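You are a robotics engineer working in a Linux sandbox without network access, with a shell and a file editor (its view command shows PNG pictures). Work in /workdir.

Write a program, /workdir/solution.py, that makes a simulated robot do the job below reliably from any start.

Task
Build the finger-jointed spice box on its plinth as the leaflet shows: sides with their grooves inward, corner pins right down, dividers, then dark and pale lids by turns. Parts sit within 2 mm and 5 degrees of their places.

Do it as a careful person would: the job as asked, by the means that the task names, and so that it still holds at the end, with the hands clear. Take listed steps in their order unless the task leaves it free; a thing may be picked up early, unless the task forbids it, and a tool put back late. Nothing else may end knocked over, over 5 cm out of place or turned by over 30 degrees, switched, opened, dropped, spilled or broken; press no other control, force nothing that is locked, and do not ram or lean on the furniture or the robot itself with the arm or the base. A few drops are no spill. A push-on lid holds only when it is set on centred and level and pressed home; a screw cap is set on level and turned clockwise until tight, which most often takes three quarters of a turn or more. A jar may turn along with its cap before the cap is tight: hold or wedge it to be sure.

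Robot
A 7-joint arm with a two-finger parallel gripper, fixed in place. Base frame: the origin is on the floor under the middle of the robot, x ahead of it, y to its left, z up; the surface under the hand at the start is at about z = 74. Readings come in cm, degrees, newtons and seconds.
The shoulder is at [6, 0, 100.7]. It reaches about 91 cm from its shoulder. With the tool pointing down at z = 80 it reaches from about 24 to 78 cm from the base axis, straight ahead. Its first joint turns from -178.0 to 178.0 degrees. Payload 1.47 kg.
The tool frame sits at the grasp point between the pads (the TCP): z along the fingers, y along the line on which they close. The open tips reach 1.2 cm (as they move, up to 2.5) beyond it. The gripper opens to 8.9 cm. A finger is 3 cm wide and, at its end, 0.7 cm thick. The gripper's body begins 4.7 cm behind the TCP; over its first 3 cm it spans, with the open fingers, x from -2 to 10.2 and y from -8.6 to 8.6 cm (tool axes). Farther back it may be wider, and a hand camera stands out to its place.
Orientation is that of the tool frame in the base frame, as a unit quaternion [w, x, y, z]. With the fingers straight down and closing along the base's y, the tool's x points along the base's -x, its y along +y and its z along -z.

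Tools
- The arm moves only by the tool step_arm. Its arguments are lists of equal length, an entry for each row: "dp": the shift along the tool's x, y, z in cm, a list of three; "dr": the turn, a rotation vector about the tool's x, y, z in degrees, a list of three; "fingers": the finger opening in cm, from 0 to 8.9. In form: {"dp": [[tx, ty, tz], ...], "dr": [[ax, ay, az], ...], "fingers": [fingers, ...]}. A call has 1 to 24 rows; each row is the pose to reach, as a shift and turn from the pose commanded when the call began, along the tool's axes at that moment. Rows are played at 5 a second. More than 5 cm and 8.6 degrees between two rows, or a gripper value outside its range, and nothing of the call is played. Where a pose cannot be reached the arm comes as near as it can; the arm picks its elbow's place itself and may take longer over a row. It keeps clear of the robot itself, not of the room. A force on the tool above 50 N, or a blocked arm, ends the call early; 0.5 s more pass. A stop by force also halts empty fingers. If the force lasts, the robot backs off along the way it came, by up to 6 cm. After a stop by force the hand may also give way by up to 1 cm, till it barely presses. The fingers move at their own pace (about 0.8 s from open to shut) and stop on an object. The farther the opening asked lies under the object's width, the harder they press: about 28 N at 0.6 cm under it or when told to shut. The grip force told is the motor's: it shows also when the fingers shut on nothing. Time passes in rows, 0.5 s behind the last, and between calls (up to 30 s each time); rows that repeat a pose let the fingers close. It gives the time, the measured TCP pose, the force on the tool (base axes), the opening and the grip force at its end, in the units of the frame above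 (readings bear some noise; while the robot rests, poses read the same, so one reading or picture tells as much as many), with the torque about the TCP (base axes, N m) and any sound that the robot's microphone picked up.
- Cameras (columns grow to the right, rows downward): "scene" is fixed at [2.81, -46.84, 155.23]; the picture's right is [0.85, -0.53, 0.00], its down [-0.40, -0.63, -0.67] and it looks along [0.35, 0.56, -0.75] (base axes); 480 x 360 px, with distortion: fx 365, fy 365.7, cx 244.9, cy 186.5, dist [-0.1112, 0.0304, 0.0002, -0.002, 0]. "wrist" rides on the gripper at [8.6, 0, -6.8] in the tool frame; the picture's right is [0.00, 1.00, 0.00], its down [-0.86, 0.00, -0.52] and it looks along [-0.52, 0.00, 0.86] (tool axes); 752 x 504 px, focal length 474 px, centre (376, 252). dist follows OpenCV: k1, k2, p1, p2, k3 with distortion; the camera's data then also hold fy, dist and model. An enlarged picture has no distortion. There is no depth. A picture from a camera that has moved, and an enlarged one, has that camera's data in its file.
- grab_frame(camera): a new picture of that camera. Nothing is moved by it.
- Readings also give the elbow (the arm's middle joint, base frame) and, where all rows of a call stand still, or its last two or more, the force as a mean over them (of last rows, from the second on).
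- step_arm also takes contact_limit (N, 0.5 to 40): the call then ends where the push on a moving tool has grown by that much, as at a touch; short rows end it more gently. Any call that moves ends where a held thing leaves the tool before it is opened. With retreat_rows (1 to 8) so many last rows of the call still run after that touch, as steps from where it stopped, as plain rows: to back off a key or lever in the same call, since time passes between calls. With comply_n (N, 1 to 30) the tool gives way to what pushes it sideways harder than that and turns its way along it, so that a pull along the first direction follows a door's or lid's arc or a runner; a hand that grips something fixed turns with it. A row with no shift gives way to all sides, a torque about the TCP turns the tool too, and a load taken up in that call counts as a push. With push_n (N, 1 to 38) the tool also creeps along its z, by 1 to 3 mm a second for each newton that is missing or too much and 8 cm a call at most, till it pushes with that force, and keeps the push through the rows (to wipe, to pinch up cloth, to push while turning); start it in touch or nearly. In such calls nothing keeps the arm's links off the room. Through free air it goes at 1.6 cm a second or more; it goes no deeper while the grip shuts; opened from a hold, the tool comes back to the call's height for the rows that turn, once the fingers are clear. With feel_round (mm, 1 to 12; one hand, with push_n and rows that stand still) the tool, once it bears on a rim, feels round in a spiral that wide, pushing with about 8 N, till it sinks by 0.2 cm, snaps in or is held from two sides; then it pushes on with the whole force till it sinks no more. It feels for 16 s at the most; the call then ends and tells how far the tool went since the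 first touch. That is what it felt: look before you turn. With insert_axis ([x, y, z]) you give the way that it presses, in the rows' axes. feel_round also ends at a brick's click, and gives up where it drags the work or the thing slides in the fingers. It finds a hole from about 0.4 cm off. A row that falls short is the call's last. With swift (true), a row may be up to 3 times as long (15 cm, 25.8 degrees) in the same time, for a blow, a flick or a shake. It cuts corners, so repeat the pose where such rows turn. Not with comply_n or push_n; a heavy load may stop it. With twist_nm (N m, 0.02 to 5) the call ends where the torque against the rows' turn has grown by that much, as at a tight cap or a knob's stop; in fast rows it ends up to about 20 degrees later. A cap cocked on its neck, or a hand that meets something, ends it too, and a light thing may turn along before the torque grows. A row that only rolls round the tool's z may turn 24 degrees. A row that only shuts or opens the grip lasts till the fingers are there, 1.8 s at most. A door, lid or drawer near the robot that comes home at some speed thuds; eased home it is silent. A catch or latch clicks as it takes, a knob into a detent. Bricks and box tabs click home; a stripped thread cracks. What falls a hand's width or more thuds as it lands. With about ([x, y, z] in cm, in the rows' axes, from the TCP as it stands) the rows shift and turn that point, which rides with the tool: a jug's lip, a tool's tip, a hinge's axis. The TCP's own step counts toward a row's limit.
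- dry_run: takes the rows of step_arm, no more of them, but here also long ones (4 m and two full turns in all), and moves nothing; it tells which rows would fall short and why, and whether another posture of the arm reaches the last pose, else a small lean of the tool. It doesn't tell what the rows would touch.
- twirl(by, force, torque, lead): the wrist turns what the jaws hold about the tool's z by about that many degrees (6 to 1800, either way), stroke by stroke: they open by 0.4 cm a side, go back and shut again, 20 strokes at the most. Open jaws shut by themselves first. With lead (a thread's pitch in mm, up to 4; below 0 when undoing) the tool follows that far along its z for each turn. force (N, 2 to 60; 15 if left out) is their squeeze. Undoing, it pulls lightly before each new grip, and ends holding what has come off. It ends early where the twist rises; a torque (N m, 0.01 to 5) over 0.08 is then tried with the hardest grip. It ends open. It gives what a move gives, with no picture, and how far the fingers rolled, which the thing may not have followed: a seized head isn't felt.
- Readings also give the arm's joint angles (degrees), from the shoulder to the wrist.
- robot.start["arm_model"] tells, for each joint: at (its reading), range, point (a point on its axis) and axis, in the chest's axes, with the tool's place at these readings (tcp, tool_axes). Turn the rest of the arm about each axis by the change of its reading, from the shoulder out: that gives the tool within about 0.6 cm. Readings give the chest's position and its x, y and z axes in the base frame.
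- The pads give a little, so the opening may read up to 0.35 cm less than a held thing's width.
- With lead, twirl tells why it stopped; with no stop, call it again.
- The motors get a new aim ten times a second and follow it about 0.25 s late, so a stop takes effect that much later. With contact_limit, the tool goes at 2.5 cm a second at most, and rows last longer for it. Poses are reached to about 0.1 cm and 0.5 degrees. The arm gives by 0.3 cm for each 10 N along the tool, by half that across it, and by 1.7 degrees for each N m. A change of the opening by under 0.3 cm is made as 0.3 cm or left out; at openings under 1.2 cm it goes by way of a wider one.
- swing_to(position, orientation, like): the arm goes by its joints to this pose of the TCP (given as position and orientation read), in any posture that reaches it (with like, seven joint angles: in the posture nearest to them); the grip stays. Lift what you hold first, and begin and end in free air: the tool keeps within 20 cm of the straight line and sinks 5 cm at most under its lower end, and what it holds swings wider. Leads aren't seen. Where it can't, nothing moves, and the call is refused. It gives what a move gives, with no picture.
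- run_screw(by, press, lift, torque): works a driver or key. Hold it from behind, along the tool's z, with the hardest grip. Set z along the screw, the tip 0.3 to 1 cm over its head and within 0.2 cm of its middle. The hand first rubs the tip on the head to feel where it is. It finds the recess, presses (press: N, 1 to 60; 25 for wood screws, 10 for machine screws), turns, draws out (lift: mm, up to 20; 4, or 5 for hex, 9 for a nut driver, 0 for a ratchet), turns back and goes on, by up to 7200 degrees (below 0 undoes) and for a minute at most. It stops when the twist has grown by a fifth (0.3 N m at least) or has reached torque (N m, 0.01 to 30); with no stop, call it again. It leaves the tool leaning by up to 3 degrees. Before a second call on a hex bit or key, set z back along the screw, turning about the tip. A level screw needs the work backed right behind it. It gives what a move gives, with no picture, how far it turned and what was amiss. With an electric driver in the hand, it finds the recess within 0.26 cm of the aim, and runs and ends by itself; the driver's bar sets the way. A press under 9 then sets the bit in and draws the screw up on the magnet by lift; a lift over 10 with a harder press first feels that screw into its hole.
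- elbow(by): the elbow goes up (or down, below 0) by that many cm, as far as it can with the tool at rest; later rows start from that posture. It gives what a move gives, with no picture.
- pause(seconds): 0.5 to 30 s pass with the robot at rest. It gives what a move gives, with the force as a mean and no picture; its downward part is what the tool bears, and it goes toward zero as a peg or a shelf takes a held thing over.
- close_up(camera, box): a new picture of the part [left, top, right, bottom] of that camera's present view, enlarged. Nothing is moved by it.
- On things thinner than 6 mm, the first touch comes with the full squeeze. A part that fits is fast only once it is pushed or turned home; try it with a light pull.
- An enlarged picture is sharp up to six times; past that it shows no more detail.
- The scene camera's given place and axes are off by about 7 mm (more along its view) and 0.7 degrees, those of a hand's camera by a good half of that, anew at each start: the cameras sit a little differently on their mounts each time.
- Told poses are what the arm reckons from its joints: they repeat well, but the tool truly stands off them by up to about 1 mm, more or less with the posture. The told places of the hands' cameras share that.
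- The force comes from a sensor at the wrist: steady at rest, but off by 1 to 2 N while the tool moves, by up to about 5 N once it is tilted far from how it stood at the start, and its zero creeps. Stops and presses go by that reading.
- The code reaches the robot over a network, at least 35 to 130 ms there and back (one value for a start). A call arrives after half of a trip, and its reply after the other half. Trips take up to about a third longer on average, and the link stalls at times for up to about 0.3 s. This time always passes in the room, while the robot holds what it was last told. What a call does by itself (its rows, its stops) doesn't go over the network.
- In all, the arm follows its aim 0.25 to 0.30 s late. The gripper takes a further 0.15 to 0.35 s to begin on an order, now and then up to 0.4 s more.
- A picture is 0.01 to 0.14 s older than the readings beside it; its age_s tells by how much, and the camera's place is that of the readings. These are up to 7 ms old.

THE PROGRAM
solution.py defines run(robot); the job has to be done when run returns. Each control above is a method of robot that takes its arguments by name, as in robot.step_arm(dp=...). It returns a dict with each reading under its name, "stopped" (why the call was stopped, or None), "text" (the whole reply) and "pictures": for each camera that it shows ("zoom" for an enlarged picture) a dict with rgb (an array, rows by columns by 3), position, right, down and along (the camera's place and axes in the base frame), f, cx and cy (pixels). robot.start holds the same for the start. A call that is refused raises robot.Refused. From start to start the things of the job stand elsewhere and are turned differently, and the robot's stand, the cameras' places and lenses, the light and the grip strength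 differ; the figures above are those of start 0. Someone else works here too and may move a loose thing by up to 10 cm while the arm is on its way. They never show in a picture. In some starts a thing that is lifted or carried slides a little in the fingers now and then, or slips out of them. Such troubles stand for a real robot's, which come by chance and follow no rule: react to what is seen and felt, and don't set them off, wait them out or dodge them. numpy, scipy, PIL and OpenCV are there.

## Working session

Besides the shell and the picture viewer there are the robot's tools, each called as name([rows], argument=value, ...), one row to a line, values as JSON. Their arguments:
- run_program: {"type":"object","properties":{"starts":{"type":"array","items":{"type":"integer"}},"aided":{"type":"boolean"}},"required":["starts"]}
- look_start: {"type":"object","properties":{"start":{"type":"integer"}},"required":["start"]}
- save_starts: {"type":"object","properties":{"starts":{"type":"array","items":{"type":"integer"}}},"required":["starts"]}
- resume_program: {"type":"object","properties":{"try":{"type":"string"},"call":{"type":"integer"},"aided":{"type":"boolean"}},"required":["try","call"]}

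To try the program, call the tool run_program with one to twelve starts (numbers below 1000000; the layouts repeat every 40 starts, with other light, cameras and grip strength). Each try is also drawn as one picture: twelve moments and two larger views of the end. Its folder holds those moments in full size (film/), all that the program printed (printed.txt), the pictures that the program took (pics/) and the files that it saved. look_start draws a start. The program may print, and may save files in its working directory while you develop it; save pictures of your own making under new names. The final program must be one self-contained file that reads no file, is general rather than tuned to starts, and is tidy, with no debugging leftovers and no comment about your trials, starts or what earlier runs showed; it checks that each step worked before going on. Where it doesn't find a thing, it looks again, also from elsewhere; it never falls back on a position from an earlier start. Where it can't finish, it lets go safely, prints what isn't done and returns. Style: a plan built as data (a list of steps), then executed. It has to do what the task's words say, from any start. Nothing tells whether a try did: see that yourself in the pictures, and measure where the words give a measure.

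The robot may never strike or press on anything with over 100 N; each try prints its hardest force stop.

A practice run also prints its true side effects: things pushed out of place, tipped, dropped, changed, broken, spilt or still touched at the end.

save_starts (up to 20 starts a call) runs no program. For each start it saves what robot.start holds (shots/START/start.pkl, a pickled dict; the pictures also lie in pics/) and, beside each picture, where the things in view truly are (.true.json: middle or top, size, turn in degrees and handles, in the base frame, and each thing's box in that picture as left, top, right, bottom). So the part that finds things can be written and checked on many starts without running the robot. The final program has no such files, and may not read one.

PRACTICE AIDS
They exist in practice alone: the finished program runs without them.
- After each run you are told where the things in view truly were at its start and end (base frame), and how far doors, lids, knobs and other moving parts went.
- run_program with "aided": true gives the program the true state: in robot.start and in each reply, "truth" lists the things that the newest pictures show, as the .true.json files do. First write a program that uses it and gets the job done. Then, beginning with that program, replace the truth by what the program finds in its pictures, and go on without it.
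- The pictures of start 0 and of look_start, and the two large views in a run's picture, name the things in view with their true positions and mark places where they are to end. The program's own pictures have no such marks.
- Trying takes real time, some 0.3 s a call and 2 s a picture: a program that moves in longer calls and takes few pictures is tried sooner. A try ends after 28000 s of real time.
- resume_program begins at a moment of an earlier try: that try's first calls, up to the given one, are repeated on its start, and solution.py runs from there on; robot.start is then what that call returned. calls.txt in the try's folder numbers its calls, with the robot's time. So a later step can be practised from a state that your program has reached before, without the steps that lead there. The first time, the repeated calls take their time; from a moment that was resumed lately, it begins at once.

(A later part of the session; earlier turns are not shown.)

run_program(starts=[48,49,50,51,52,53,54,55])

```text
start 48: the program ran to its end; ended at 2386 s after 1444 calls; force stops 0; side effects: none; picture: runs/023_start48/film.png
truly, at the start (base frame, cm): long finger-jointed side middle [45.6, 42.1, 77.4], turned 95.0 degrees; short finger-jointed side middle [34.2, 41.1, 77.4], turned 95.0 degrees; long finger-jointed side middle [51.3, 42.6, 77.4], turned 95.0 degrees; short finger-jointed side middle [39.9, 41.6, 77.4], turned 95.0 degrees; long divider middle [56.8, 43.1, 76.7], turned -85.0 degrees; cross divider middle [32.5, -15.8, 77.1], turned -89.0 degrees; cross divider middle [37.3, -15.7, 77.1], turned -89.0 degrees; cross divider middle [42.1, -15.6, 77.1], turned -89.0 degrees; brass corner pin middle [38.7, -29.9, 78.8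], turned -79.0 degrees; brass corner pin middle [43.4, -28.9, 78.8], turned -79.0 degrees; walnut bay lid middle [64.3, -12.7, 75.6], turned -122.0 degrees; pine bay lid middle [50.5, -14.5, 75.6], turned -97.0 degrees; walnut bay lid middle [52.8, -29.8, 75.6], turned -76.0 degrees; pine bay lid middle [71.2, -25.9, 75.6], turned -177.0 degrees; walnut plinth middle [46.8, 10.3, 75.8], turned -90.0 degrees; slotted board middle [45.4, 42.1, 74.9], turned -85.0 degrees
truly, at the end (base frame, cm): long finger-jointed side middle [52.8, 10.3, 79.3], turned 90.0 degrees; short finger-jointed side middle [46.9, -1.3, 79.3], turned 0.0 degrees; long finger-jointed side middle [40.9, 10.2, 79.3], turned -90.0 degrees; short finger-jointed side middle [46.9, 21.7, 79.3], turned -180.0 degrees; long divider middle [46.9, 10.3, 79.1], turned -90.0 degrees; cross divider middle [46.9, 10.3, 79.5], turned 0.0 degrees; cross divider middle [33.3, -15.8, 77.2], turned 91.0 degrees; cross divider middle [42.8, -15.6, 77.1], turned -89.0 degrees; brass corner pin middle [40.9, 21.7, 79.6], turned -24.0 degrees; walnut bay lid middle [64.3, -12.7, 75.6], turned -122.0 degrees; pine bay lid middle [50.5, -14.5, 75.6], turned -97.0 degrees; walnut bay lid middle [52.8, -29.8, 75.6], turned -76.0 degrees; pine bay lid middle [71.2, -25.9, 75.6], turned -177.0 degrees; small slotted board middle [38.0, -15.7, 74.9], turned -89.0 degrees; drilled pin block middle [41.5, -31.7, 75.8], turned -79.0 degrees; walnut plinth middle [46.8, 10.3, 75.8], turned -90.0 degrees
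cross divider 2: the cross divider does not go in
cross divider 2: the cross divider does not go in
cross divider 2: the cross divider does not go in
cross divider 2: the cross divider does not go in
cross divider 2: stopped in row 19: the arm was blocked (arm near the robot's body); the commanded pose is now the measured one
cross divider 2: the cross divider does not go in
cross divider 2: a pose was out of reach
cross divider 2: the cross divider does not go in
cross divider 2: the cross divider does not go in
cross divider 2: the cross divider does not go in
cross divider 2: the cross divider does not go in
cross divider 2: the cross divider does not go in
not done: cross divider 2, cross divider 3, dark lid on bay 1, pale lid on bay 2, dark lid on bay 3, pale lid on bay 4

start 49: the program ran to its end; ended at 682 s after 387 calls; force stops 0; side effects: none; picture: runs/023_start49/film.png
truly, at the start (base frame, cm): long finger-jointed side middle [51.7, 51.0, 77.4], turned 89.0 degrees; short finger-jointed side middle [40.3, 51.1, 77.4], turned 89.0 degrees; long finger-jointed side middle [57.4, 50.9, 77.4], turned 89.0 degrees; short finger-jointed side middle [46.0, 51.1, 77.4], turned 89.0 degrees; long divider middle [62.9, 50.9, 76.7], turned -91.0 degrees; cross divider middle [38.7, -6.3, 77.1], turned -88.0 degrees; cross divider middle [43.5, -6.2, 77.1], turned -88.0 degrees; cross divider middle [48.3, -6.0, 77.1], turned -88.0 degrees; brass corner pin middle [42.4, -18.6, 78.8], turned -98.0 degrees; brass corner pin middle [47.2, -19.3, 78.8], turned -98.0 degrees; brass corner pin middle [41.7, -23.3, 78.8], turned -98.0 degrees; brass corner pin middle [46.5, -24.0, 78.8], turned -98.0 degrees; walnut bay lid middle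 [70.1, -6.4, 75.6], turned -100.0 degrees; pine bay lid middle [58.1, -7.6, 75.6], turned -104.0 degrees; walnut bay lid middle [54.3, -21.4, 75.6], turned 84.0 degrees; pine bay lid middle [69.3, -21.5, 75.6], turned 114.0 degrees
truly, at the end (base frame, cm): long finger-jointed side middle [57.7, 20.2, 79.3], turned 90.0 degrees; short finger-jointed side middle [51.8, 8.8, 79.3], turned 0.0 degrees; long finger-jointed side middle [45.9, 20.3, 79.3], turned -90.0 degrees; short finger-jointed side middle [51.8, 31.7, 79.3], turned 180.0 degrees; long divider middle [51.8, 20.3, 79.1], turned -90.0 degrees; cross divider middle [51.8, 20.2, 79.5], turned 0.0 degrees; cross divider middle [43.4, -6.2, 77.1], turned -88.0 degrees; cross divider middle [48.2, -6.0, 77.1], turned -88.0 degrees; brass corner pin middle [57.7, 31.7, 79.6], turned -38.0 degrees; brass corner pin middle [57.7, 8.8, 79.6], turned -70.0 degrees; brass corner pin middle [45.9, 8.8, 79.6], turned -69.0 degrees; brass corner pin middle [45.9, 31.7, 79.6], turned -39.0 degrees; walnut bay lid middle [70.1, -6.4, 75.6], turned -100.0 degrees; pine bay lid middle [58.1, -7.6, 75.6], turned -104.0 degrees; walnut bay lid middle [54.3, -21.4, 75.6], turned 84.0 degrees; pine bay lid middle [69.3, -21.5, 75.6], turned 114.0 degrees
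left short side: a side stands off its place
cross divider 2: the cross divider cannot be taken as it lies
cross divider 2: the cross divider cannot be taken as it lies
cross divider 2: the cross divider cannot be taken as it lies
cross divider 2: the cross divider cannot be taken as it lies
cross divider 2: the cross divider cannot be taken as it lies
cross divider 2: the cross divider cannot be taken as it lies
cross divider 2: the cross divider cannot be taken as it lies
cross divider 2: the cross divider cannot be taken as it lies
cross divider 2: the cross divider cannot be taken as it lies
cross divider 2: the cross divider cannot be taken as it lies
cross divider 2: the cross divider cannot be taken as it lies
cross divider 2: the cross divider cannot be taken as it lies
not done: cross divider 2, cross divider 3, dark lid on bay 1, pale lid on bay 2, dark lid on bay 3, pale lid on bay 4

start 50: the program ran to its end; ended at 2609 s after 1694 calls; force stops 0; side effects: none; picture: runs/023_start50/film.png
truly, at the start (base frame, cm): long finger-jointed side middle [4.0, 69.0, 77.4], turned 129.0 degrees; short finger-jointed side middle [-4.9, 61.9, 77.4], turned 129.0 degrees; long finger-jointed side middle [8.4, 72.5, 77.4], turned 129.0 degrees; short finger-jointed side middle [-0.5, 65.4, 77.4], turned 129.0 degrees; long divider middle [12.7, 76.0, 76.7], turned -51.0 degrees; cross divider middle [33.4, 18.5, 77.1], turned -49.0 degrees; cross divider middle [37.0, 21.6, 77.1], turned -49.0 degrees; cross divider middle [40.6, 24.8, 77.1], turned -49.0 degrees; brass corner pin middle [43.7, 9.4, 78.8], turned -18.0 degrees; brass corner pin middle [45.2, 14.0, 78.8], turned -18.0 degrees; brass corner pin middle [48.3, 7.9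, 78.8], turned -18.0 degrees; brass corner pin middle [49.8, 12.5, 78.8], turned -18.0 degrees; walnut bay lid middle [53.8, 46.7, 75.6], turned -149.0 degrees; pine bay lid middle [49.2, 31.9, 75.6], turned 140.0 degrees; walnut bay lid middle [56.7, 16.8, 75.6], turned -39.0 degrees; pine bay lid middle [69.2, 38.0, 75.6], turned -49.0 degrees
truly, at the end (base frame, cm): long finger-jointed side middle [30.1, 51.7, 79.3], turned 135.0 degrees; short finger-jointed side middle [34.0, 39.4, 79.3], turned 45.0 degrees; long finger-jointed side middle [21.7, 43.3, 79.3], turned -45.0 degrees; short finger-jointed side middle [17.8, 55.6, 79.3], turned -135.0 degrees; long divider middle [25.9, 47.5, 79.1], turned -45.0 degrees; cross divider middle [25.9, 47.5, 79.5], turned 45.0 degrees; cross divider middle [32.9, 17.9, 77.1], turned 132.0 degrees; cross divider middle [40.0, 24.3, 77.1], turned -48.0 degrees; walnut bay lid middle [53.8, 46.7, 75.6], turned -149.0 degrees; pine bay lid middle [49.2, 31.9, 75.6], turned 140.0 degrees; walnut bay lid middle [56.7, 16.8, 75.6], turned -39.0 degrees; pine bay lid middle [69.2, 38.0, 75.6], turned -49.0 degrees; small slotted board middle [36.4, 21.1, 74.9], turned -48.0 degrees; drilled pin block middle [46.7, 10.9, 75.8], turned -18.0 degrees; walnut plinth middle [25.8, 47.4, 75.8], turned -45.0 degrees
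cross divider 2: the cross divider does not go in
cross divider 2: the cross divider does not go in
cross divider 2: the cross divider does not go in
cross divider 2: the cross divider does not go in
cross divider 2: the cross divider does not go in
cross divider 2: the cross divider does not go in
cross divider 2: the cross divider does not go in
cross divider 2: the cross divider does not go in
cross divider 2: the cross divider does not go in
cross divider 2: the cross divider does not go in
cross divider 2: the cross divider does not go in
cross divider 2: the cross divider does not go in
not done: cross divider 2, cross divider 3, dark lid on bay 1, pale lid on bay 2, dark lid on bay 3, pale lid on bay 4

start 51: the program ran to its end; ended at 2591 s after 1529 calls; force stops 0; side effects: none; picture: runs/023_start51/film.png
truly, at the start (base frame, cm): long finger-jointed side middle [43.8, 62.9, 77.4], turned 87.0 degrees; short finger-jointed side middle [32.4, 63.5, 77.4], turned 87.0 degrees; long finger-jointed side middle [49.5, 62.6, 77.4], turned 87.0 degrees; short finger-jointed side middle [38.1, 63.2, 77.4], turned 87.0 degrees; long divider middle [55.0, 62.3, 76.7], turned -93.0 degrees; cross divider middle [31.6, 3.8, 77.1], turned -96.0 degrees; cross divider middle [36.4, 3.3, 77.1], turned -96.0 degrees; cross divider middle [41.2, 2.8, 77.1], turned -96.0 degrees; brass corner pin middle [39.1, -10.0, 78.8], turned -95.0 degrees; brass corner pin middle [43.9, -10.4, 78.8], turned -95.0 degrees; brass corner pin middle [38.7, -14.8, 78.8], turned -95.0 degrees; brass corner pin middle [43.5, -15.2, 78.8], turned -95.0 degrees; walnut bay lid middle [70.2, 2.8, 75.6], turned 179.0 degrees; pine bay lid middle [52.2, 5.9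, 75.6], turned -105.0 degrees; walnut bay lid middle [55.9, -5.2, 75.6], turned -172.0 degrees; pine bay lid middle [72.8, -16.4, 75.6], turned 22.0 degrees
truly, at the end (base frame, cm): long finger-jointed side middle [52.7, 30.3, 79.3], turned 90.0 degrees; short finger-jointed side middle [46.9, 41.8, 79.3], turned -180.0 degrees; long finger-jointed side middle [40.9, 30.3, 79.3], turned -90.0 degrees; short finger-jointed side middle [46.8, 18.8, 79.3], turned 0.0 degrees; long divider middle [46.8, 30.3, 79.1], turned -90.0 degrees; cross divider middle [46.8, 30.3, 79.5], turned -180.0 degrees; cross divider middle [31.4, 4.1, 77.1], turned 84.0 degrees; cross divider middle [40.9, 2.8, 77.1], turned -96.0 degrees; brass corner pin middle [40.9, 41.8, 79.6], turned -1.0 degrees; brass corner pin middle [52.7, 41.8, 79.7], turned -32.0 degrees; walnut bay lid middle [70.2, 2.8, 75.6], turned 179.0 degrees; pine bay lid middle [52.2, 5.9, 75.6], turned -105.0 degrees; walnut bay lid middle [55.9, -5.2, 75.6], turned -172.0 degrees; pine bay lid middle [72.8, -16.4, 75.6], turned 22.0 degrees; small slotted board middle [36.1, 3.3, 74.9], turned -96.0 degrees; drilled pin block middle [41.3, -12.6, 75.8], turned -95.0 degrees
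cross divider 2: the cross divider does not go in
cross divider 2: the cross divider does not go in
cross divider 2: the cross divider does not go in
cross divider 2: the cross divider does not go in
cross divider 2: the cross divider does not go in
cross divider 2: the cross divider does not go in
cross divider 2: the cross divider does not go in
cross divider 2: the cross divider does not go in
cross divider 2: the cross divider does not go in
cross divider 2: the cross divider does not go in
cross divider 2: the cross divider does not go in
not done: cross divider 2, cross divider 3, dark lid on bay 1, pale lid on bay 2, dark lid on bay 3, pale lid on bay 4

start 52: the program ran to its end; ended at 2470 s after 1509 calls; force stops 0; side effects: none; picture: runs/023_start52/film.png
truly, at the start (base frame, cm): long finger-jointed side middle [11.1, 64.4, 77.4], turned 134.0 degrees; short finger-jointed side middle [2.9, 56.5, 77.4], turned 134.0 degrees; long finger-jointed side middle [15.2, 68.4, 77.4], turned 134.0 degrees; short finger-jointed side middle [7.0, 60.4, 77.4], turned 134.0 degrees; long divider middle [19.2, 72.2, 76.7], turned -46.0 degrees; cross divider middle [38.7, 14.0, 77.1], turned -55.0 degrees; cross divider middle [42.6, 16.8, 77.1], turned -55.0 degrees; cross divider middle [46.6, 19.5, 77.1], turned -55.0 degrees; brass corner pin middle [49.7, 2.2, 78.8], turned -58.0 degrees; brass corner pin middle [53.8, 4.7, 78.8], turned -58.0 degrees; brass corner pin middle [52.2, -1.9, 78.8], turned -58.0 degrees; brass corner pin middle [56.3, 0.6, 78.8], turned -58.0 degrees; walnut bay lid middle [63.8, 31.9, 75.6], turned -147.0 degrees; pine bay lid middle [52.5, 27.6, 75.6], turned -36.0 degrees; walnut bay lid middle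 [61.4, 13.9, 75.6], turned 132.0 degrees; pine bay lid middle [79.2, 31.5, 75.6], turned 125.0 degrees
truly, at the end (base frame, cm): long finger-jointed side middle [37.2, 44.6, 79.3], turned 135.0 degrees; short finger-jointed side middle [41.0, 32.3, 79.3], turned 45.0 degrees; long finger-jointed side middle [28.8, 36.2, 79.3], turned -45.0 degrees; short finger-jointed side middle [24.9, 48.5, 79.3], turned -135.0 degrees; long divider middle [33.0, 40.4, 79.1], turned -45.0 degrees; cross divider middle [32.9, 40.3, 79.5], turned 45.0 degrees; cross divider middle [38.7, 14.0, 77.1], turned 125.0 degrees; cross divider middle [46.5, 19.5, 77.1], turned -55.0 degrees; brass corner pin middle [36.9, 28.1, 79.6], turned -11.0 degrees; brass corner pin middle [29.0, 52.6, 79.6], turned 14.0 degrees; brass corner pin middle [20.7, 44.3, 79.6], turned 18.0 degrees; walnut bay lid middle [63.8, 31.9, 75.6], turned -147.0 degrees; pine bay lid middle [52.5, 27.6, 75.6], turned -36.0 degrees; walnut bay lid middle [61.4, 13.9, 75.6], turned 132.0 degrees; pine bay lid middle [79.2, 31.5, 75.6], turned 125.0 degrees; small slotted board middle [42.6, 16.7, 74.9], turned -55.0 degrees
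cross divider 2: the cross divider does not go in
cross divider 2: the cross divider does not go in
cross divider 2: the cross divider does not go in
cross divider 2: the cross divider does not go in
cross divider 2: the cross divider does not go in
cross divider 2: the cross divider does not go in
cross divider 2: the cross divider does not go in
cross divider 2: the cross divider does not go in
cross divider 2: the cross divider does not go in
cross divider 2: the cross divider does not go in
cross divider 2: the cross divider does not go in
cross divider 2: the cross divider does not go in
not done: cross divider 2, cross divider 3, dark lid on bay 1, pale lid on bay 2, dark lid on bay 3, pale lid on bay 4

start 53: the program ran to its end; ended at 619 s after 354 calls; force stops 0; side effects: none; picture: runs/023_start53/film.png
truly, at the start (base frame, cm): long finger-jointed side middle [10.3, 69.3, 77.4], turned 136.0 degrees; short finger-jointed side middle [2.3, 61.2, 77.4], turned 136.0 degrees; long finger-jointed side middle [14.3, 73.4, 77.4], turned 136.0 degrees; short finger-jointed side middle [6.3, 65.2, 77.4], turned 136.0 degrees; long divider middle [18.1, 77.3, 76.7], turned -44.0 degrees; cross divider middle [42.4, 18.1, 77.1], turned -45.0 degrees; cross divider middle [45.8, 21.5, 77.1], turned -45.0 degrees; cross divider middle [49.2, 24.9, 77.1], turned -45.0 degrees; brass corner pin middle [49.5, 9.3, 78.8], turned -52.0 degrees; brass corner pin middle [53.3, 12.3, 78.8], turned -52.0 degrees; brass corner pin middle [52.5, 5.5, 78.8], turned -52.0 degrees; brass corner pin middle [56.2, 8.5, 78.8], turned -52.0 degrees; walnut bay lid middle [62.5, 45.8, 75.6], turned -22.0 degrees; pine bay lid middle [55.3, 37.9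, 75.6], turned -47.0 degrees; walnut bay lid middle [64.6, 19.5, 75.6], turned 131.0 degrees; pine bay lid middle [68.9, 30.6, 75.6], turned 126.0 degrees
truly, at the end (base frame, cm): long finger-jointed side middle [37.1, 51.7, 79.3], turned 135.0 degrees; short finger-jointed side middle [41.0, 39.4, 79.3], turned 45.0 degrees; long finger-jointed side middle [28.7, 43.3, 79.3], turned -45.0 degrees; short finger-jointed side middle [24.8, 55.6, 79.3], turned -135.0 degrees; long divider middle [32.9, 47.4, 79.1], turned -45.0 degrees; cross divider middle [32.9, 47.4, 79.5], turned 45.0 degrees; cross divider middle [45.8, 21.5, 77.1], turned -45.0 degrees; cross divider middle [49.2, 24.9, 77.1], turned -45.0 degrees; brass corner pin middle [36.9, 35.2, 79.6], turned -9.0 degrees; brass corner pin middle [45.2, 43.5, 79.6], turned -10.0 degrees; brass corner pin middle [20.7, 51.4, 79.6], turned 20.0 degrees; brass corner pin middle [29.0, 59.8, 79.7], turned 20.0 degrees; walnut bay lid middle [62.5, 45.8, 75.6], turned -22.0 degrees; pine bay lid middle [55.3, 37.9, 75.6], turned -47.0 degrees; walnut bay lid middle [64.6, 19.5, 75.6], turned 131.0 degrees; pine bay lid middle [68.9, 30.6, 75.6], turned 126.0 degrees
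cross divider 2: the cross divider cannot be taken as it lies
cross divider 2: the cross divider cannot be taken as it lies
cross divider 2: the cross divider cannot be taken as it lies
cross divider 2: the cross divider cannot be taken as it lies
cross divider 2: the cross divider cannot be taken as it lies
cross divider 2: the cross divider cannot be taken as it lies
cross divider 2: the cross divider cannot be taken as it lies
cross divider 2: the cross divider cannot be taken as it lies
cross divider 2: the cross divider cannot be taken as it lies
cross divider 2: the cross divider cannot be taken as it lies
cross divider 2: the cross divider cannot be taken as it lies
cross divider 2: the cross divider cannot be taken as it lies
not done: cross divider 2, cross divider 3, dark lid on bay 1, pale lid on bay 2, dark lid on bay 3, pale lid on bay 4

start 54: the program ran to its end; ended at 637 s after 361 calls; force stops 0; side effects: none; picture: runs/023_start54/film.png
truly, at the start (base frame, cm): long finger-jointed side middle [45.3, 47.7, 77.4], turned 88.0 degrees; short finger-jointed side middle [33.9, 48.0, 77.4], turned 88.0 degrees; long finger-jointed side middle [51.0, 47.5, 77.4], turned 88.0 degrees; short finger-jointed side middle [39.6, 47.9, 77.4], turned 88.0 degrees; long divider middle [56.5, 47.3, 76.7], turned -92.0 degrees; cross divider middle [30.0, -8.7, 77.1], turned -87.0 degrees; cross divider middle [34.8, -8.4, 77.1], turned -87.0 degrees; cross divider middle [39.6, -8.1, 77.1], turned -87.0 degrees; brass corner pin middle [35.3, -21.2, 78.8], turned -92.0 degrees; brass corner pin middle [40.1, -21.3, 78.8], turned -92.0 degrees; brass corner pin middle [35.2, -26.0, 78.8], turned -92.0 degrees; brass corner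 pin middle [40.0, -26.1, 78.8], turned -92.0 degrees; walnut bay lid middle [67.4, -12.0, 75.6], turned 164.0 degrees; pine bay lid middle [50.7, -9.6, 75.6], turned -86.0 degrees; walnut bay lid middle [49.4, -25.1, 75.6], turned -75.0 degrees; pine bay lid middle [71.8, -26.3, 75.6], turned -2.0 degrees
truly, at the end (base frame, cm): long finger-jointed side middle [52.7, 15.3, 79.3], turned 90.0 degrees; short finger-jointed side middle [46.8, 3.8, 79.3], turned 0.0 degrees; long finger-jointed side middle [40.8, 15.2, 79.3], turned -90.0 degrees; short finger-jointed side middle [46.7, 26.7, 79.3], turned 180.0 degrees; long divider middle [46.7, 15.2, 79.1], turned -90.0 degrees; cross divider middle [46.7, 15.2, 79.5], turned 0.0 degrees; cross divider middle [34.7, -8.4, 77.1], turned -87.0 degrees; cross divider middle [39.5, -8.1, 77.1], turned -87.0 degrees; brass corner pin middle [52.7, 26.7, 79.6], turned -28.0 degrees; brass corner pin middle [40.9, 26.7, 79.6], turned -29.0 degrees; brass corner pin middle [52.7, 3.8, 79.6], turned -56.0 degrees; brass corner pin middle [40.9, 3.8, 79.6], turned -58.0 degrees; walnut bay lid middle [67.4, -12.0, 75.6], turned 164.0 degrees; pine bay lid middle [50.7, -9.6, 75.6], turned -86.0 degrees; walnut bay lid middle [49.4, -25.1, 75.6], turned -75.0 degrees; pine bay lid middle [71.8, -26.3, 75.6], turned -2.0 degrees
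cross divider 2: the cross divider cannot be taken as it lies
cross divider 2: the cross divider cannot be taken as it lies
cross divider 2: the cross divider cannot be taken as it lies
cross divider 2: the cross divider cannot be taken as it lies
cross divider 2: the cross divider cannot be taken as it lies
cross divider 2: the cross divider cannot be taken as it lies
cross divider 2: the cross divider cannot be taken as it lies
cross divider 2: the cross divider cannot be taken as it lies
cross divider 2: the cross divider cannot be taken as it lies
cross divider 2: the cross divider cannot be taken as it lies
cross divider 2: the cross divider cannot be taken as it lies
cross divider 2: the cross divider cannot be taken as it lies
not done: cross divider 2, cross divider 3, dark lid on bay 1, pale lid on bay 2, dark lid on bay 3, pale lid on bay 4

start 55: the program ran to its end; ended at 865 s after 377 calls; force stops 0; side effects: none; picture: runs/023_start55/film.png
truly, at the start (base frame, cm): long finger-jointed side middle [40.5, 43.1, 77.4], turned 95.0 degrees; short finger-jointed side middle [29.1, 42.0, 77.4], turned 95.0 degrees; long finger-jointed side middle [46.2, 43.6, 77.4], turned 95.0 degrees; short finger-jointed side middle [34.8, 42.6, 77.4], turned 95.0 degrees; long divider middle [51.6, 44.2, 76.7], turned -85.0 degrees; cross divider middle [28.3, -16.0, 77.1], turned -84.0 degrees; cross divider middle [33.1, -15.5, 77.1], turned -84.0 degrees; cross divider middle [37.8, -15.0, 77.1], turned -84.0 degrees; brass corner pin middle [29.7, -26.8, 78.8], turned -100.0 degrees; brass corner pin middle [34.4, -27.6, 78.8], turned -100.0 degrees; brass corner pin middle [28.8, -31.5, 78.8], turned -100.0 degrees; brass corner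 pin middle [33.6, -32.3, 78.8], turned -100.0 degrees; walnut bay lid middle [55.1, -12.2, 75.6], turned -90.0 degrees; pine bay lid middle [46.4, -14.8, 75.6], turned -81.0 degrees; walnut bay lid middle [44.2, -32.6, 75.6], turned 160.0 degrees; pine bay lid middle [69.9, -17.6, 75.6], turned 31.0 degrees
truly, at the end (base frame, cm): long finger-jointed side middle [48.4, 10.4, 79.3], turned 88.0 degrees; short finger-jointed side middle [41.9, -1.2, 79.3], turned -1.0 degrees; long finger-jointed side middle [35.5, 10.6, 79.3], turned -89.0 degrees; short finger-jointed side middle [41.2, 22.7, 79.3], turned -174.0 degrees; long divider middle [51.6, 44.2, 76.7], turned -85.0 degrees; cross divider middle [28.3, -16.0, 77.1], turned -84.0 degrees; cross divider middle [33.1, -15.5, 77.1], turned -84.0 degrees; cross divider middle [37.8, -15.0, 77.1], turned -84.0 degrees; brass corner pin middle [29.6, -26.7, 78.8], turned -100.0 degrees; brass corner pin middle [34.3, -27.6, 78.8], turned -100.0 degrees; brass corner pin middle [43.5, 20.9, 77.2], turned -89.0 degrees; brass corner pin middle [42.1, 21.6, 76.7], turned -75.0 degrees; walnut bay lid middle [55.1, -12.2, 75.6], turned -90.0 degrees; pine bay lid middle [46.4, -14.8, 75.6], turned -81.0 degrees; walnut bay lid middle [44.2, -32.6, 75.6], turned 160.0 degrees; pine bay lid middle [69.9, -17.6, 75.6], turned 31.0 degrees
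corner pin 2: the pin is not right down
corner pin 2: the pin is not right down
corner pin 2: the pin cannot be taken as it lies
corner pin 2: the pin cannot be taken as it lies
corner pin 2: the pin cannot be taken as it lies
corner pin 2: the pin cannot be taken as it lies
corner pin 2: the pin cannot be taken as it lies
corner pin 2: the pin cannot be taken as it lies
corner pin 2: the pin cannot be taken as it lies
corner pin 2: the pin cannot be taken as it lies
corner pin 2: the pin cannot be taken as it lies
corner pin 2: the pin cannot be taken as it lies
not done: corner pin 2, corner pin 3, corner pin 4, long divider, cross divider 1, cross divider 2, cross divider 3, dark lid on bay 1, pale lid on bay 2, dark lid on bay 3, pale lid on bay 4
```

```bash
cd /workdir; ls; wc -l src/*; cat lg.sh; ./lg.sh 023_start48 | head -150
```

```text
base.py
build.py
dev.py
devtail.py
droptest.py
e1.py
e2.py
ed.py
entrytest.py
lg.sh
mont.py
pics
pk.py
prof.py
resumetail.py
runs
shots
show.py
solution.py
spreadtest.py
src
src_v1
start0
summ.py
t1.py
t10.py
t11.py
t12.py
t13.py
t14.py
t15.py
t16.py
t17.py
t18.py
t19.py
t2.py
t20.py
t21.py
t22.py
t23.py
t24.py
t3.py
t4.py
t5.py
t6.py
t7.py
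t8.py
t9.py
tdump.py
tiptest.py
tracktest.py
   80 src/a_geom.py
  232 src/b_shapes.py
  228 src/c_fit.py
  219 src/d_find.py
  139 src/e_arm.py
  148 src/f_grasp.py
  219 src/g_survey.py
  356 src/h_job.py
 1621 total
#!/bin/bash
d=$(ls -d runs/$1* | tail -1); cut -c1-230 $d/log.txt | grep -v '^found\|^  swing\|STOP stopped in row [0-9]*: the force on' | sed ':a;N;$!ba;s/\n      \[v/ [v/g' | sed 's/  */ /g; s/\[ /[/g; s/ \]/]/g'
calibrated [46.85 10.29 76.2] [-0. -0. 90.1] [-0.03 -0.35 0.23] [-0.5 -0.2 0.1] 0.974 [v001] [v002] [v003]
== far long side 70.4
 (state 0)
choice 0.6 True [45.58 42.13 74.33] [0. 0. 95.4] grasp [-0. -0. 6.22] [180. -0. 0.] 1.4 goal [0. -5.9 0.] [0. 0. 0.]
 sight 0.99 [0.06 -0.04 0.07] [0.05 -0.13 0.] [v004]
 sight 0.97 [0.04 -0. 0.04] [0.02 -0.17 -0.02] [v005]
 gripped 1.41 27.9 [-0.6 -0.1 0.2] [v006]
 hold 0.91 0.76 [-0.03 -0.02 -0.04] [0. 0.14 0.11]
 box [0.02 -0.02] -0.011 [v007]
 hold 0.95 0.75 [-0.01 -0. 0.] [0. 0.07 0.03]
 box [-0.01 0.03] -0.012 [v008]
 hold 0.93 0.72 [0. -0. 0.] [0. -0.01 0.]
 box [0. 0.04] 0.005 [v009]
 ledge True 0.046 [0.1 0.1 -0.5] aim-tool [-0.02 -0.03 -0.01]
 slid False [0.2 0.1 -0.5] [0. 0.02 0.07]
 inspect [-0.03 -0.07]1.0 [v010]
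== near long side 121.5
 (state 1)
choice 0.8 True [51.31 42.67 74.34] [0. 0. 95.4] grasp [-0. -0. 6.22] [180. -0. 0.] 1.4 goal [0. 5.9 0.] [0. 0. 180.]
 sight 0.99 [0.07 0.03 0.03] [0.07 -0.06 -0.02] [v011]
 sight 0.97 [0.02 -0.01 0.04] [0.02 -0.17 -0.06] [v012]
 gripped 1.41 27.8 [-0.4 -0.1 0.2] [v013]
 hold 0.79 0.64 [-0.02 -0.02 -0.04] [0. 0.12 0.12]
 box [0.06 -0.02] 0.002 [v014]
 hold 0.79 0.56 [-0.01 0. -0.01] [0. 0.07 0.02]
 box [0.05 -0.08] 0.058 [v015]
 hold 0.9 0.73 [-0.01 0. 0.] [0. 0.04 0.]
 box [0.05 0.02] -0.038 [v016]
 ledge True 0.038 [-0.5 -0.2 0.3] aim-tool [-0.05 -0.02 -0.03]
 slid False [-0.4 -0.1 -0.1] [-0.02 0.02 0.06]
 inspect [0. -0.04]1.0 [0.17 0.05]1.0 [v017]
== left short side 173.8
 (state 2)
choice 2.4 True [39.92 41.6 74.32] [-0. -0. 95.4] grasp [0. 0. 6.22] [0. 180. 0.] 1.4 goal [11.45 0. 0.] [-0. -0. 90.]
 sight 0.96 [-0.07 -0.02 0.03] [0.06 -0.03 -0.01] [v018]
 sight 0.97 [-0.01 0.01 0.01] [0.08 0.02 0.01] [v019]
 gripped 1.41 27.9 [-0.4 0.1 0.1] [v020]
 lined up [0.04 -0.17 0.] [-0.04 -0. 0.]
 hold 0.87 0.6 [0.01 -0.02 0.01] [0.01 -0.12 -0.04]
 box [-0.06 -0.09] 0.079 [v021]
 hold 0.92 0.66 [0. -0. 0.] [0.01 -0.04 -0.01]
 box [-0.03 -0.08] 0.084 [v022]
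 hold 0.95 0.77 [-0.01 -0. 0.] [0.01 0.03 0.01]
 box [-0.03 -0.06] 0.002 [v023]
 ledge True 0.051 [0.1 0. 0.4] aim-tool [-0.04 0.02 -0.03]
 slid False [-0.1 0.4 0.1] [0.03 0.02 0.05]
 inspect [-0.05 -0.07]1.0 [0.02 0.05]1.0 [0.03 -0.01]1.0 [v024]
== right short side 219.9
 (state 3)
choice 0.2 True [34.28 41.06 74.36] [-0. -0. 95.3] grasp [-0. -0. 6.22] [180. -0. 0.] 1.4 goal [-11.45 0. 0.] [-0. 0. -90.]
 sight 0.93 [0.04 0.02 0.08] [0.05 0.04 0.05] [v025]
 sight 0.97 [0.02 -0.01 -0.04] [0.05 0.03 -0.09] [v026]
 gripped 1.41 27.8 [-0.2 0.1 0.1] [v027]
 lined up [0.06 -0.05 0.] [-0.06 0.02 0.]
 hold 0.32 0.96 [0.01 0.01 -0.59] [0. 0.14 0.05]
 box [0.04 -0.] -0.019 [v028]
 hold 0.97 0.88 [-0. -0. 0.01] [0. 0.09 0.03]
 box [0.04 0.02] 0.019 [v029]
 hold 0.99 0.91 [0. -0.01 0.01] [0. 0.01 0.02]
 box [0.02 0.01] 0.003 [v030]
 ledge True 0.049 [-0.2 0. 0.3] aim-tool [-0. -0.03 -0.03]
 slid False [-0.2 -0.1 -0.1] [0.03 -0.02 0.09]
 inspect [-0.04 -0.08]1.0 [0.01 0.05]1.0 [0.02 -0.]1.0 [-0.09 -0.01]1.0 [v031]
== corner pin 1 266.5
 (state 4)
choice 0.0 True [43.48 -28.89 74.5] [0. 0. 150.] grasp [-0. 0. 9.82] [0. 180. 0.] 1.1 goal [11.45 5.9 -0.9] [0. 0. 120.]
 sight 0.85 [0. 0.04 -0.07] [0.09 -0.07 0.02] [v032]
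 sight 0.93 [0.01 0.01 0.04] [0.1 -0.01 0.01] [v033]
 gripped 1.08 27.7 [-0.1 0.1 -0.3] [v034]
 lined up [0.03 -0.03 0.] [0.03 -0.02 0.]
 box [0.01 -0.06] -0.025 [v035]
 lowered (0, 0, 0) 0.184 [-0.2 0.2 -0.4] [-0.02, 0.02, 0.01] aim-tool [-0.02 0.04 -0.03]
 pressed 2.5 True -0.068 -0.056 [-0.3 0.2 0.1]
 inspect [-0.05 -0.07]1.0 [-0.01 0.04]1.0 [0.01 -0.03]1.0 [-0.09 0.]1.0 [v036]
== corner pin 2 318.2
 (state 5)
choice 0.1 True [44.42 -33.6 74.5] [-0. 0. 150.] grasp [-0. 0. 9.82] [0. 180. 0.] 1.1 goal [11.45 -5.9 -0.9] [0. 0. 120.]
 sight 0.85 [0.01 0. -0.04] [0.08 -0.04 -0.01] [v037]
 sight 0.93 [0. 0.01 0.04] [0.06 -0. -0.03] [v038]
 gripped 1.08 28.0 [-0.2 0.1 -0.3] [v039]
 lined up [-0.04 0.08 0.] [-0.04 0.09 0.]
 box [0.03 -0.02] 0.02 [v040]
 lowered (0, 0, 0) 0.179 [-0.3 0.2 -0.5] [-0.03, -0.07, 0.01] aim-tool [0. -0.01 -0.03]
 pressed 2.5 True -0.022 -0.016 [-0.5 0.2 0.1]
 inspect [-0.01 -0.09]1.0 [0.01 0.02]1.0 [0.02 -0.06]1.0 [-0.07 -0.02]1.0 [v041]
== corner pin 3 372.2
 (state 6)
choice 0.1 True [38.75 -29.83 74.5] [0. -0. 150.] grasp [-0. 0. 9.82] [0. 180. 0.] 1.1 goal [-11.45 5.9 -0.9] [-0. -0. 90.]
 sight 0.84 [0.01 0.01 -0.07] [0.1 -0.07 -0.01] [v042]
 sight 0.91 [0.01 0. 0.03] [0.05 -0.02 0.] [v043]
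 gripped 1.08 28.0 [-0.4 0.3 -0.2] [v044]
 lined up [0.06 -0.02 0.] [0.06 -0.01 0.]
 box [0.03 0.] 0.032 [v045]
 lowered (0, 0, 0) 0.174 [-0.1 0.2 -0.5] [-0.05, 0.0, 0.0] aim-tool [0.04 -0.04 -0.02]
 pressed 2.5 True -0.054 -0.036 [-0.1 0.4 0.2]
 inspect [-0.03 -0.1]0.9 [-0.01 -0.02]1.0 [-0. -0.08]1.0 [-0.06 -0.04]1.0 [v046]
== corner pin 4 422.4
 (state 7)
choice 0.1 True [39.71 -34.5 74.5] [0. 0. 120.] grasp [-0. 0. 9.82] [0. 180. 0.] 1.1 goal [-11.45 -5.9 -0.9] [-0. -0. 90.]
 sight 0.84 [-0.04 0.04 -0.06] [0.07 -0.06 -0.04] [v047]
 sight 0.86 [0.04 0. 0.01] [0.05 0.01 -0.01] [v048]
 gripped 1.08 27.3 [-0.3 0.5 -0.2] [v049]
 lined up [-0.08 0.03 -0.] [-0.08 0.03 -0.]
 box [0.03 0.04] 0.014 [v050]
 lowered (0, 0, 0) 0.087 [-0.3 0.3 -0.3] [-0.05, -0.05, 0.01] aim-tool [0.04 0.01 0.06]
 pressed 2.5 True -0.045 -0.036 [-0.5 0.1 0.]
 inspect [-0.02 -0.11]1.0 [-0.01 -0.01]1.0 [0. -0.06]1.0 [-0.06 -0.05]1.0 [v051]
== long divider 473.2
 (state 8)
choice 1.8 True [56.78 43.17 74.34] [-0. 0. -84.6] grasp [0. 0. 4.88] [0. 180. 0.] 0.5 goal [0. 0. 0.5] [0. 0. 180.]
 sight 1.0 [-0.05 0. 0.03] [0.04 0.01 -0.06] [v052]
 sight 0.99 [-0.02 0. 0.02] [0.1 0.08 0.04] [v053]
 gripped 0.48 26.7 [-0.7 0.6 -0.2] [v054]
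 lined up [0.06 0.05 -0.] [-0. 0.06 -0.]
 box [0.04 0.] -0.016 [v055]
 lowered (0, 0, 0) 5.3 [-0.6 1.4 1.9] [-0.35, -0.05, -0.02] aim-tool [-0.01 0.01 -0.17]
 box [0.02 0.01] 0.004 [v056]
 lowered (0, 0.09, 0) 5.26 [-0.5 1.1 1.7] [-0.32, -0.03, -0.03] aim-tool [-0.03 0. -0.13]
 box [0.02 0.01] -0.015 [v057]
 lowered (0, -0.09, 0) 0.07 [-0.8 0.6 0.7] [0.08, -0.05, 0.03] aim-tool [-0.05 0.01 -0.04]
 pressed 2.5 True -0.041 -0.026 [-0.3 0.4 0.1]
 inspect [-0.02 -0.13]0.7 [-0.01 -0.03]1.0 [0.01 -0.04]0.9 [-0.12 -0.08]1.0 [v058]
== cross divider 1 548.6
 (state 9)
choice 0.4 True [32.54 -15.73 74.31] [-0. -0. 90.9] grasp [0. 0. 5.68] [0. 180. 0.] 0.5 goal [0. 0. 0.5] [-0. -0. 90.]
 sight 1.0 [-0.06 -0.03 0.03] [0. 0. -0.02] [v059]
 sight 0.94 [-0.08 -0.01 0.1] [-0.03 0.03 0.04] [v060]
 gripped 0.51 26.7 [-1.3 0.3 -0.2] [v061]
 lined up [-0.03 0.01 -0.] [-0.13 0.02 -0.05]
 box [0. 0.02] -0.061 [v062]
 lowered (0, 0, 0) 1.9 [-0.3 0.3 -0.5] [-0.04, -0.06, 0.0] aim-tool [0.01 -0.01 -0.05]
 pressed 2.5 True -0.049 -0.046 [-0.4 0.5 -0.2]
 inspect [-0.03 -0.44]0.7 [0.06 0.02]0.7 [0.02 0.01]0.9 [-0.09 -0.04]0.8 [v063]
== cross divider 2 606.0
 (state 10)
choice 0.4 True [37.35 -15.67 74.31] [-0. -0. 90.8] grasp [0. 0. 5.68] [0. 180. 0.] 0.5 goal [5.5 0. 0.5] [-0. -0. 90.]
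 sight 1.0 [-0.08 -0.01 0.03] [0. 0. 0.27] [v064]
 sight 0.98 [-0.05 -0.01 0.06] [-0.01 0.08 -0.04] [v065]
 gripped 0.48 26.8 [-0.6 0.5 -0.3] [v066]
 lined up [0.02 0.05 -0.05] [-0.39 2.6 -1.2]
 box [-0.01 -0.03] -0.048 [v067]
 lowered (0, 0, 0) 5.571 [-1.1 0.6 2.1] [-0.14, -0.14, -0.01] aim-tool [0.03 -0.01 -0.13]
 box [-0. -0.02] -0.04 [v068]
 lowered (0, 0.09, 0) 5.581 [-1.1 0.5 1.9] [-0.11, -0.14, -0.01] aim-tool [-0.01 0.01 -0.14]
 box [0. -0.] -0.045 [v069]
 lowered (0, -0.09, 0) 5.591 [-1.2 0. 1.1] [-0.08, -0.13, -0.02] aim-tool [-0.03 0.06 -0.15]
 box [0.01 -0.02] -0.03 [v070]
 lowered (0.15, 0, 0) 4.651 [-1. 0.5 0.8] [-0.08, -0.1, -0.01] aim-tool [-0.04 0.02 -0.15]
 box [0.01 -0.03] -0.047 [v071]
 lowered (-0.15, 0, 0) 5.581 [-0.4 0.6 0.2] [-0.07, -0.14, 0.01] aim-tool [-0.05 0.04 -0.01]
```

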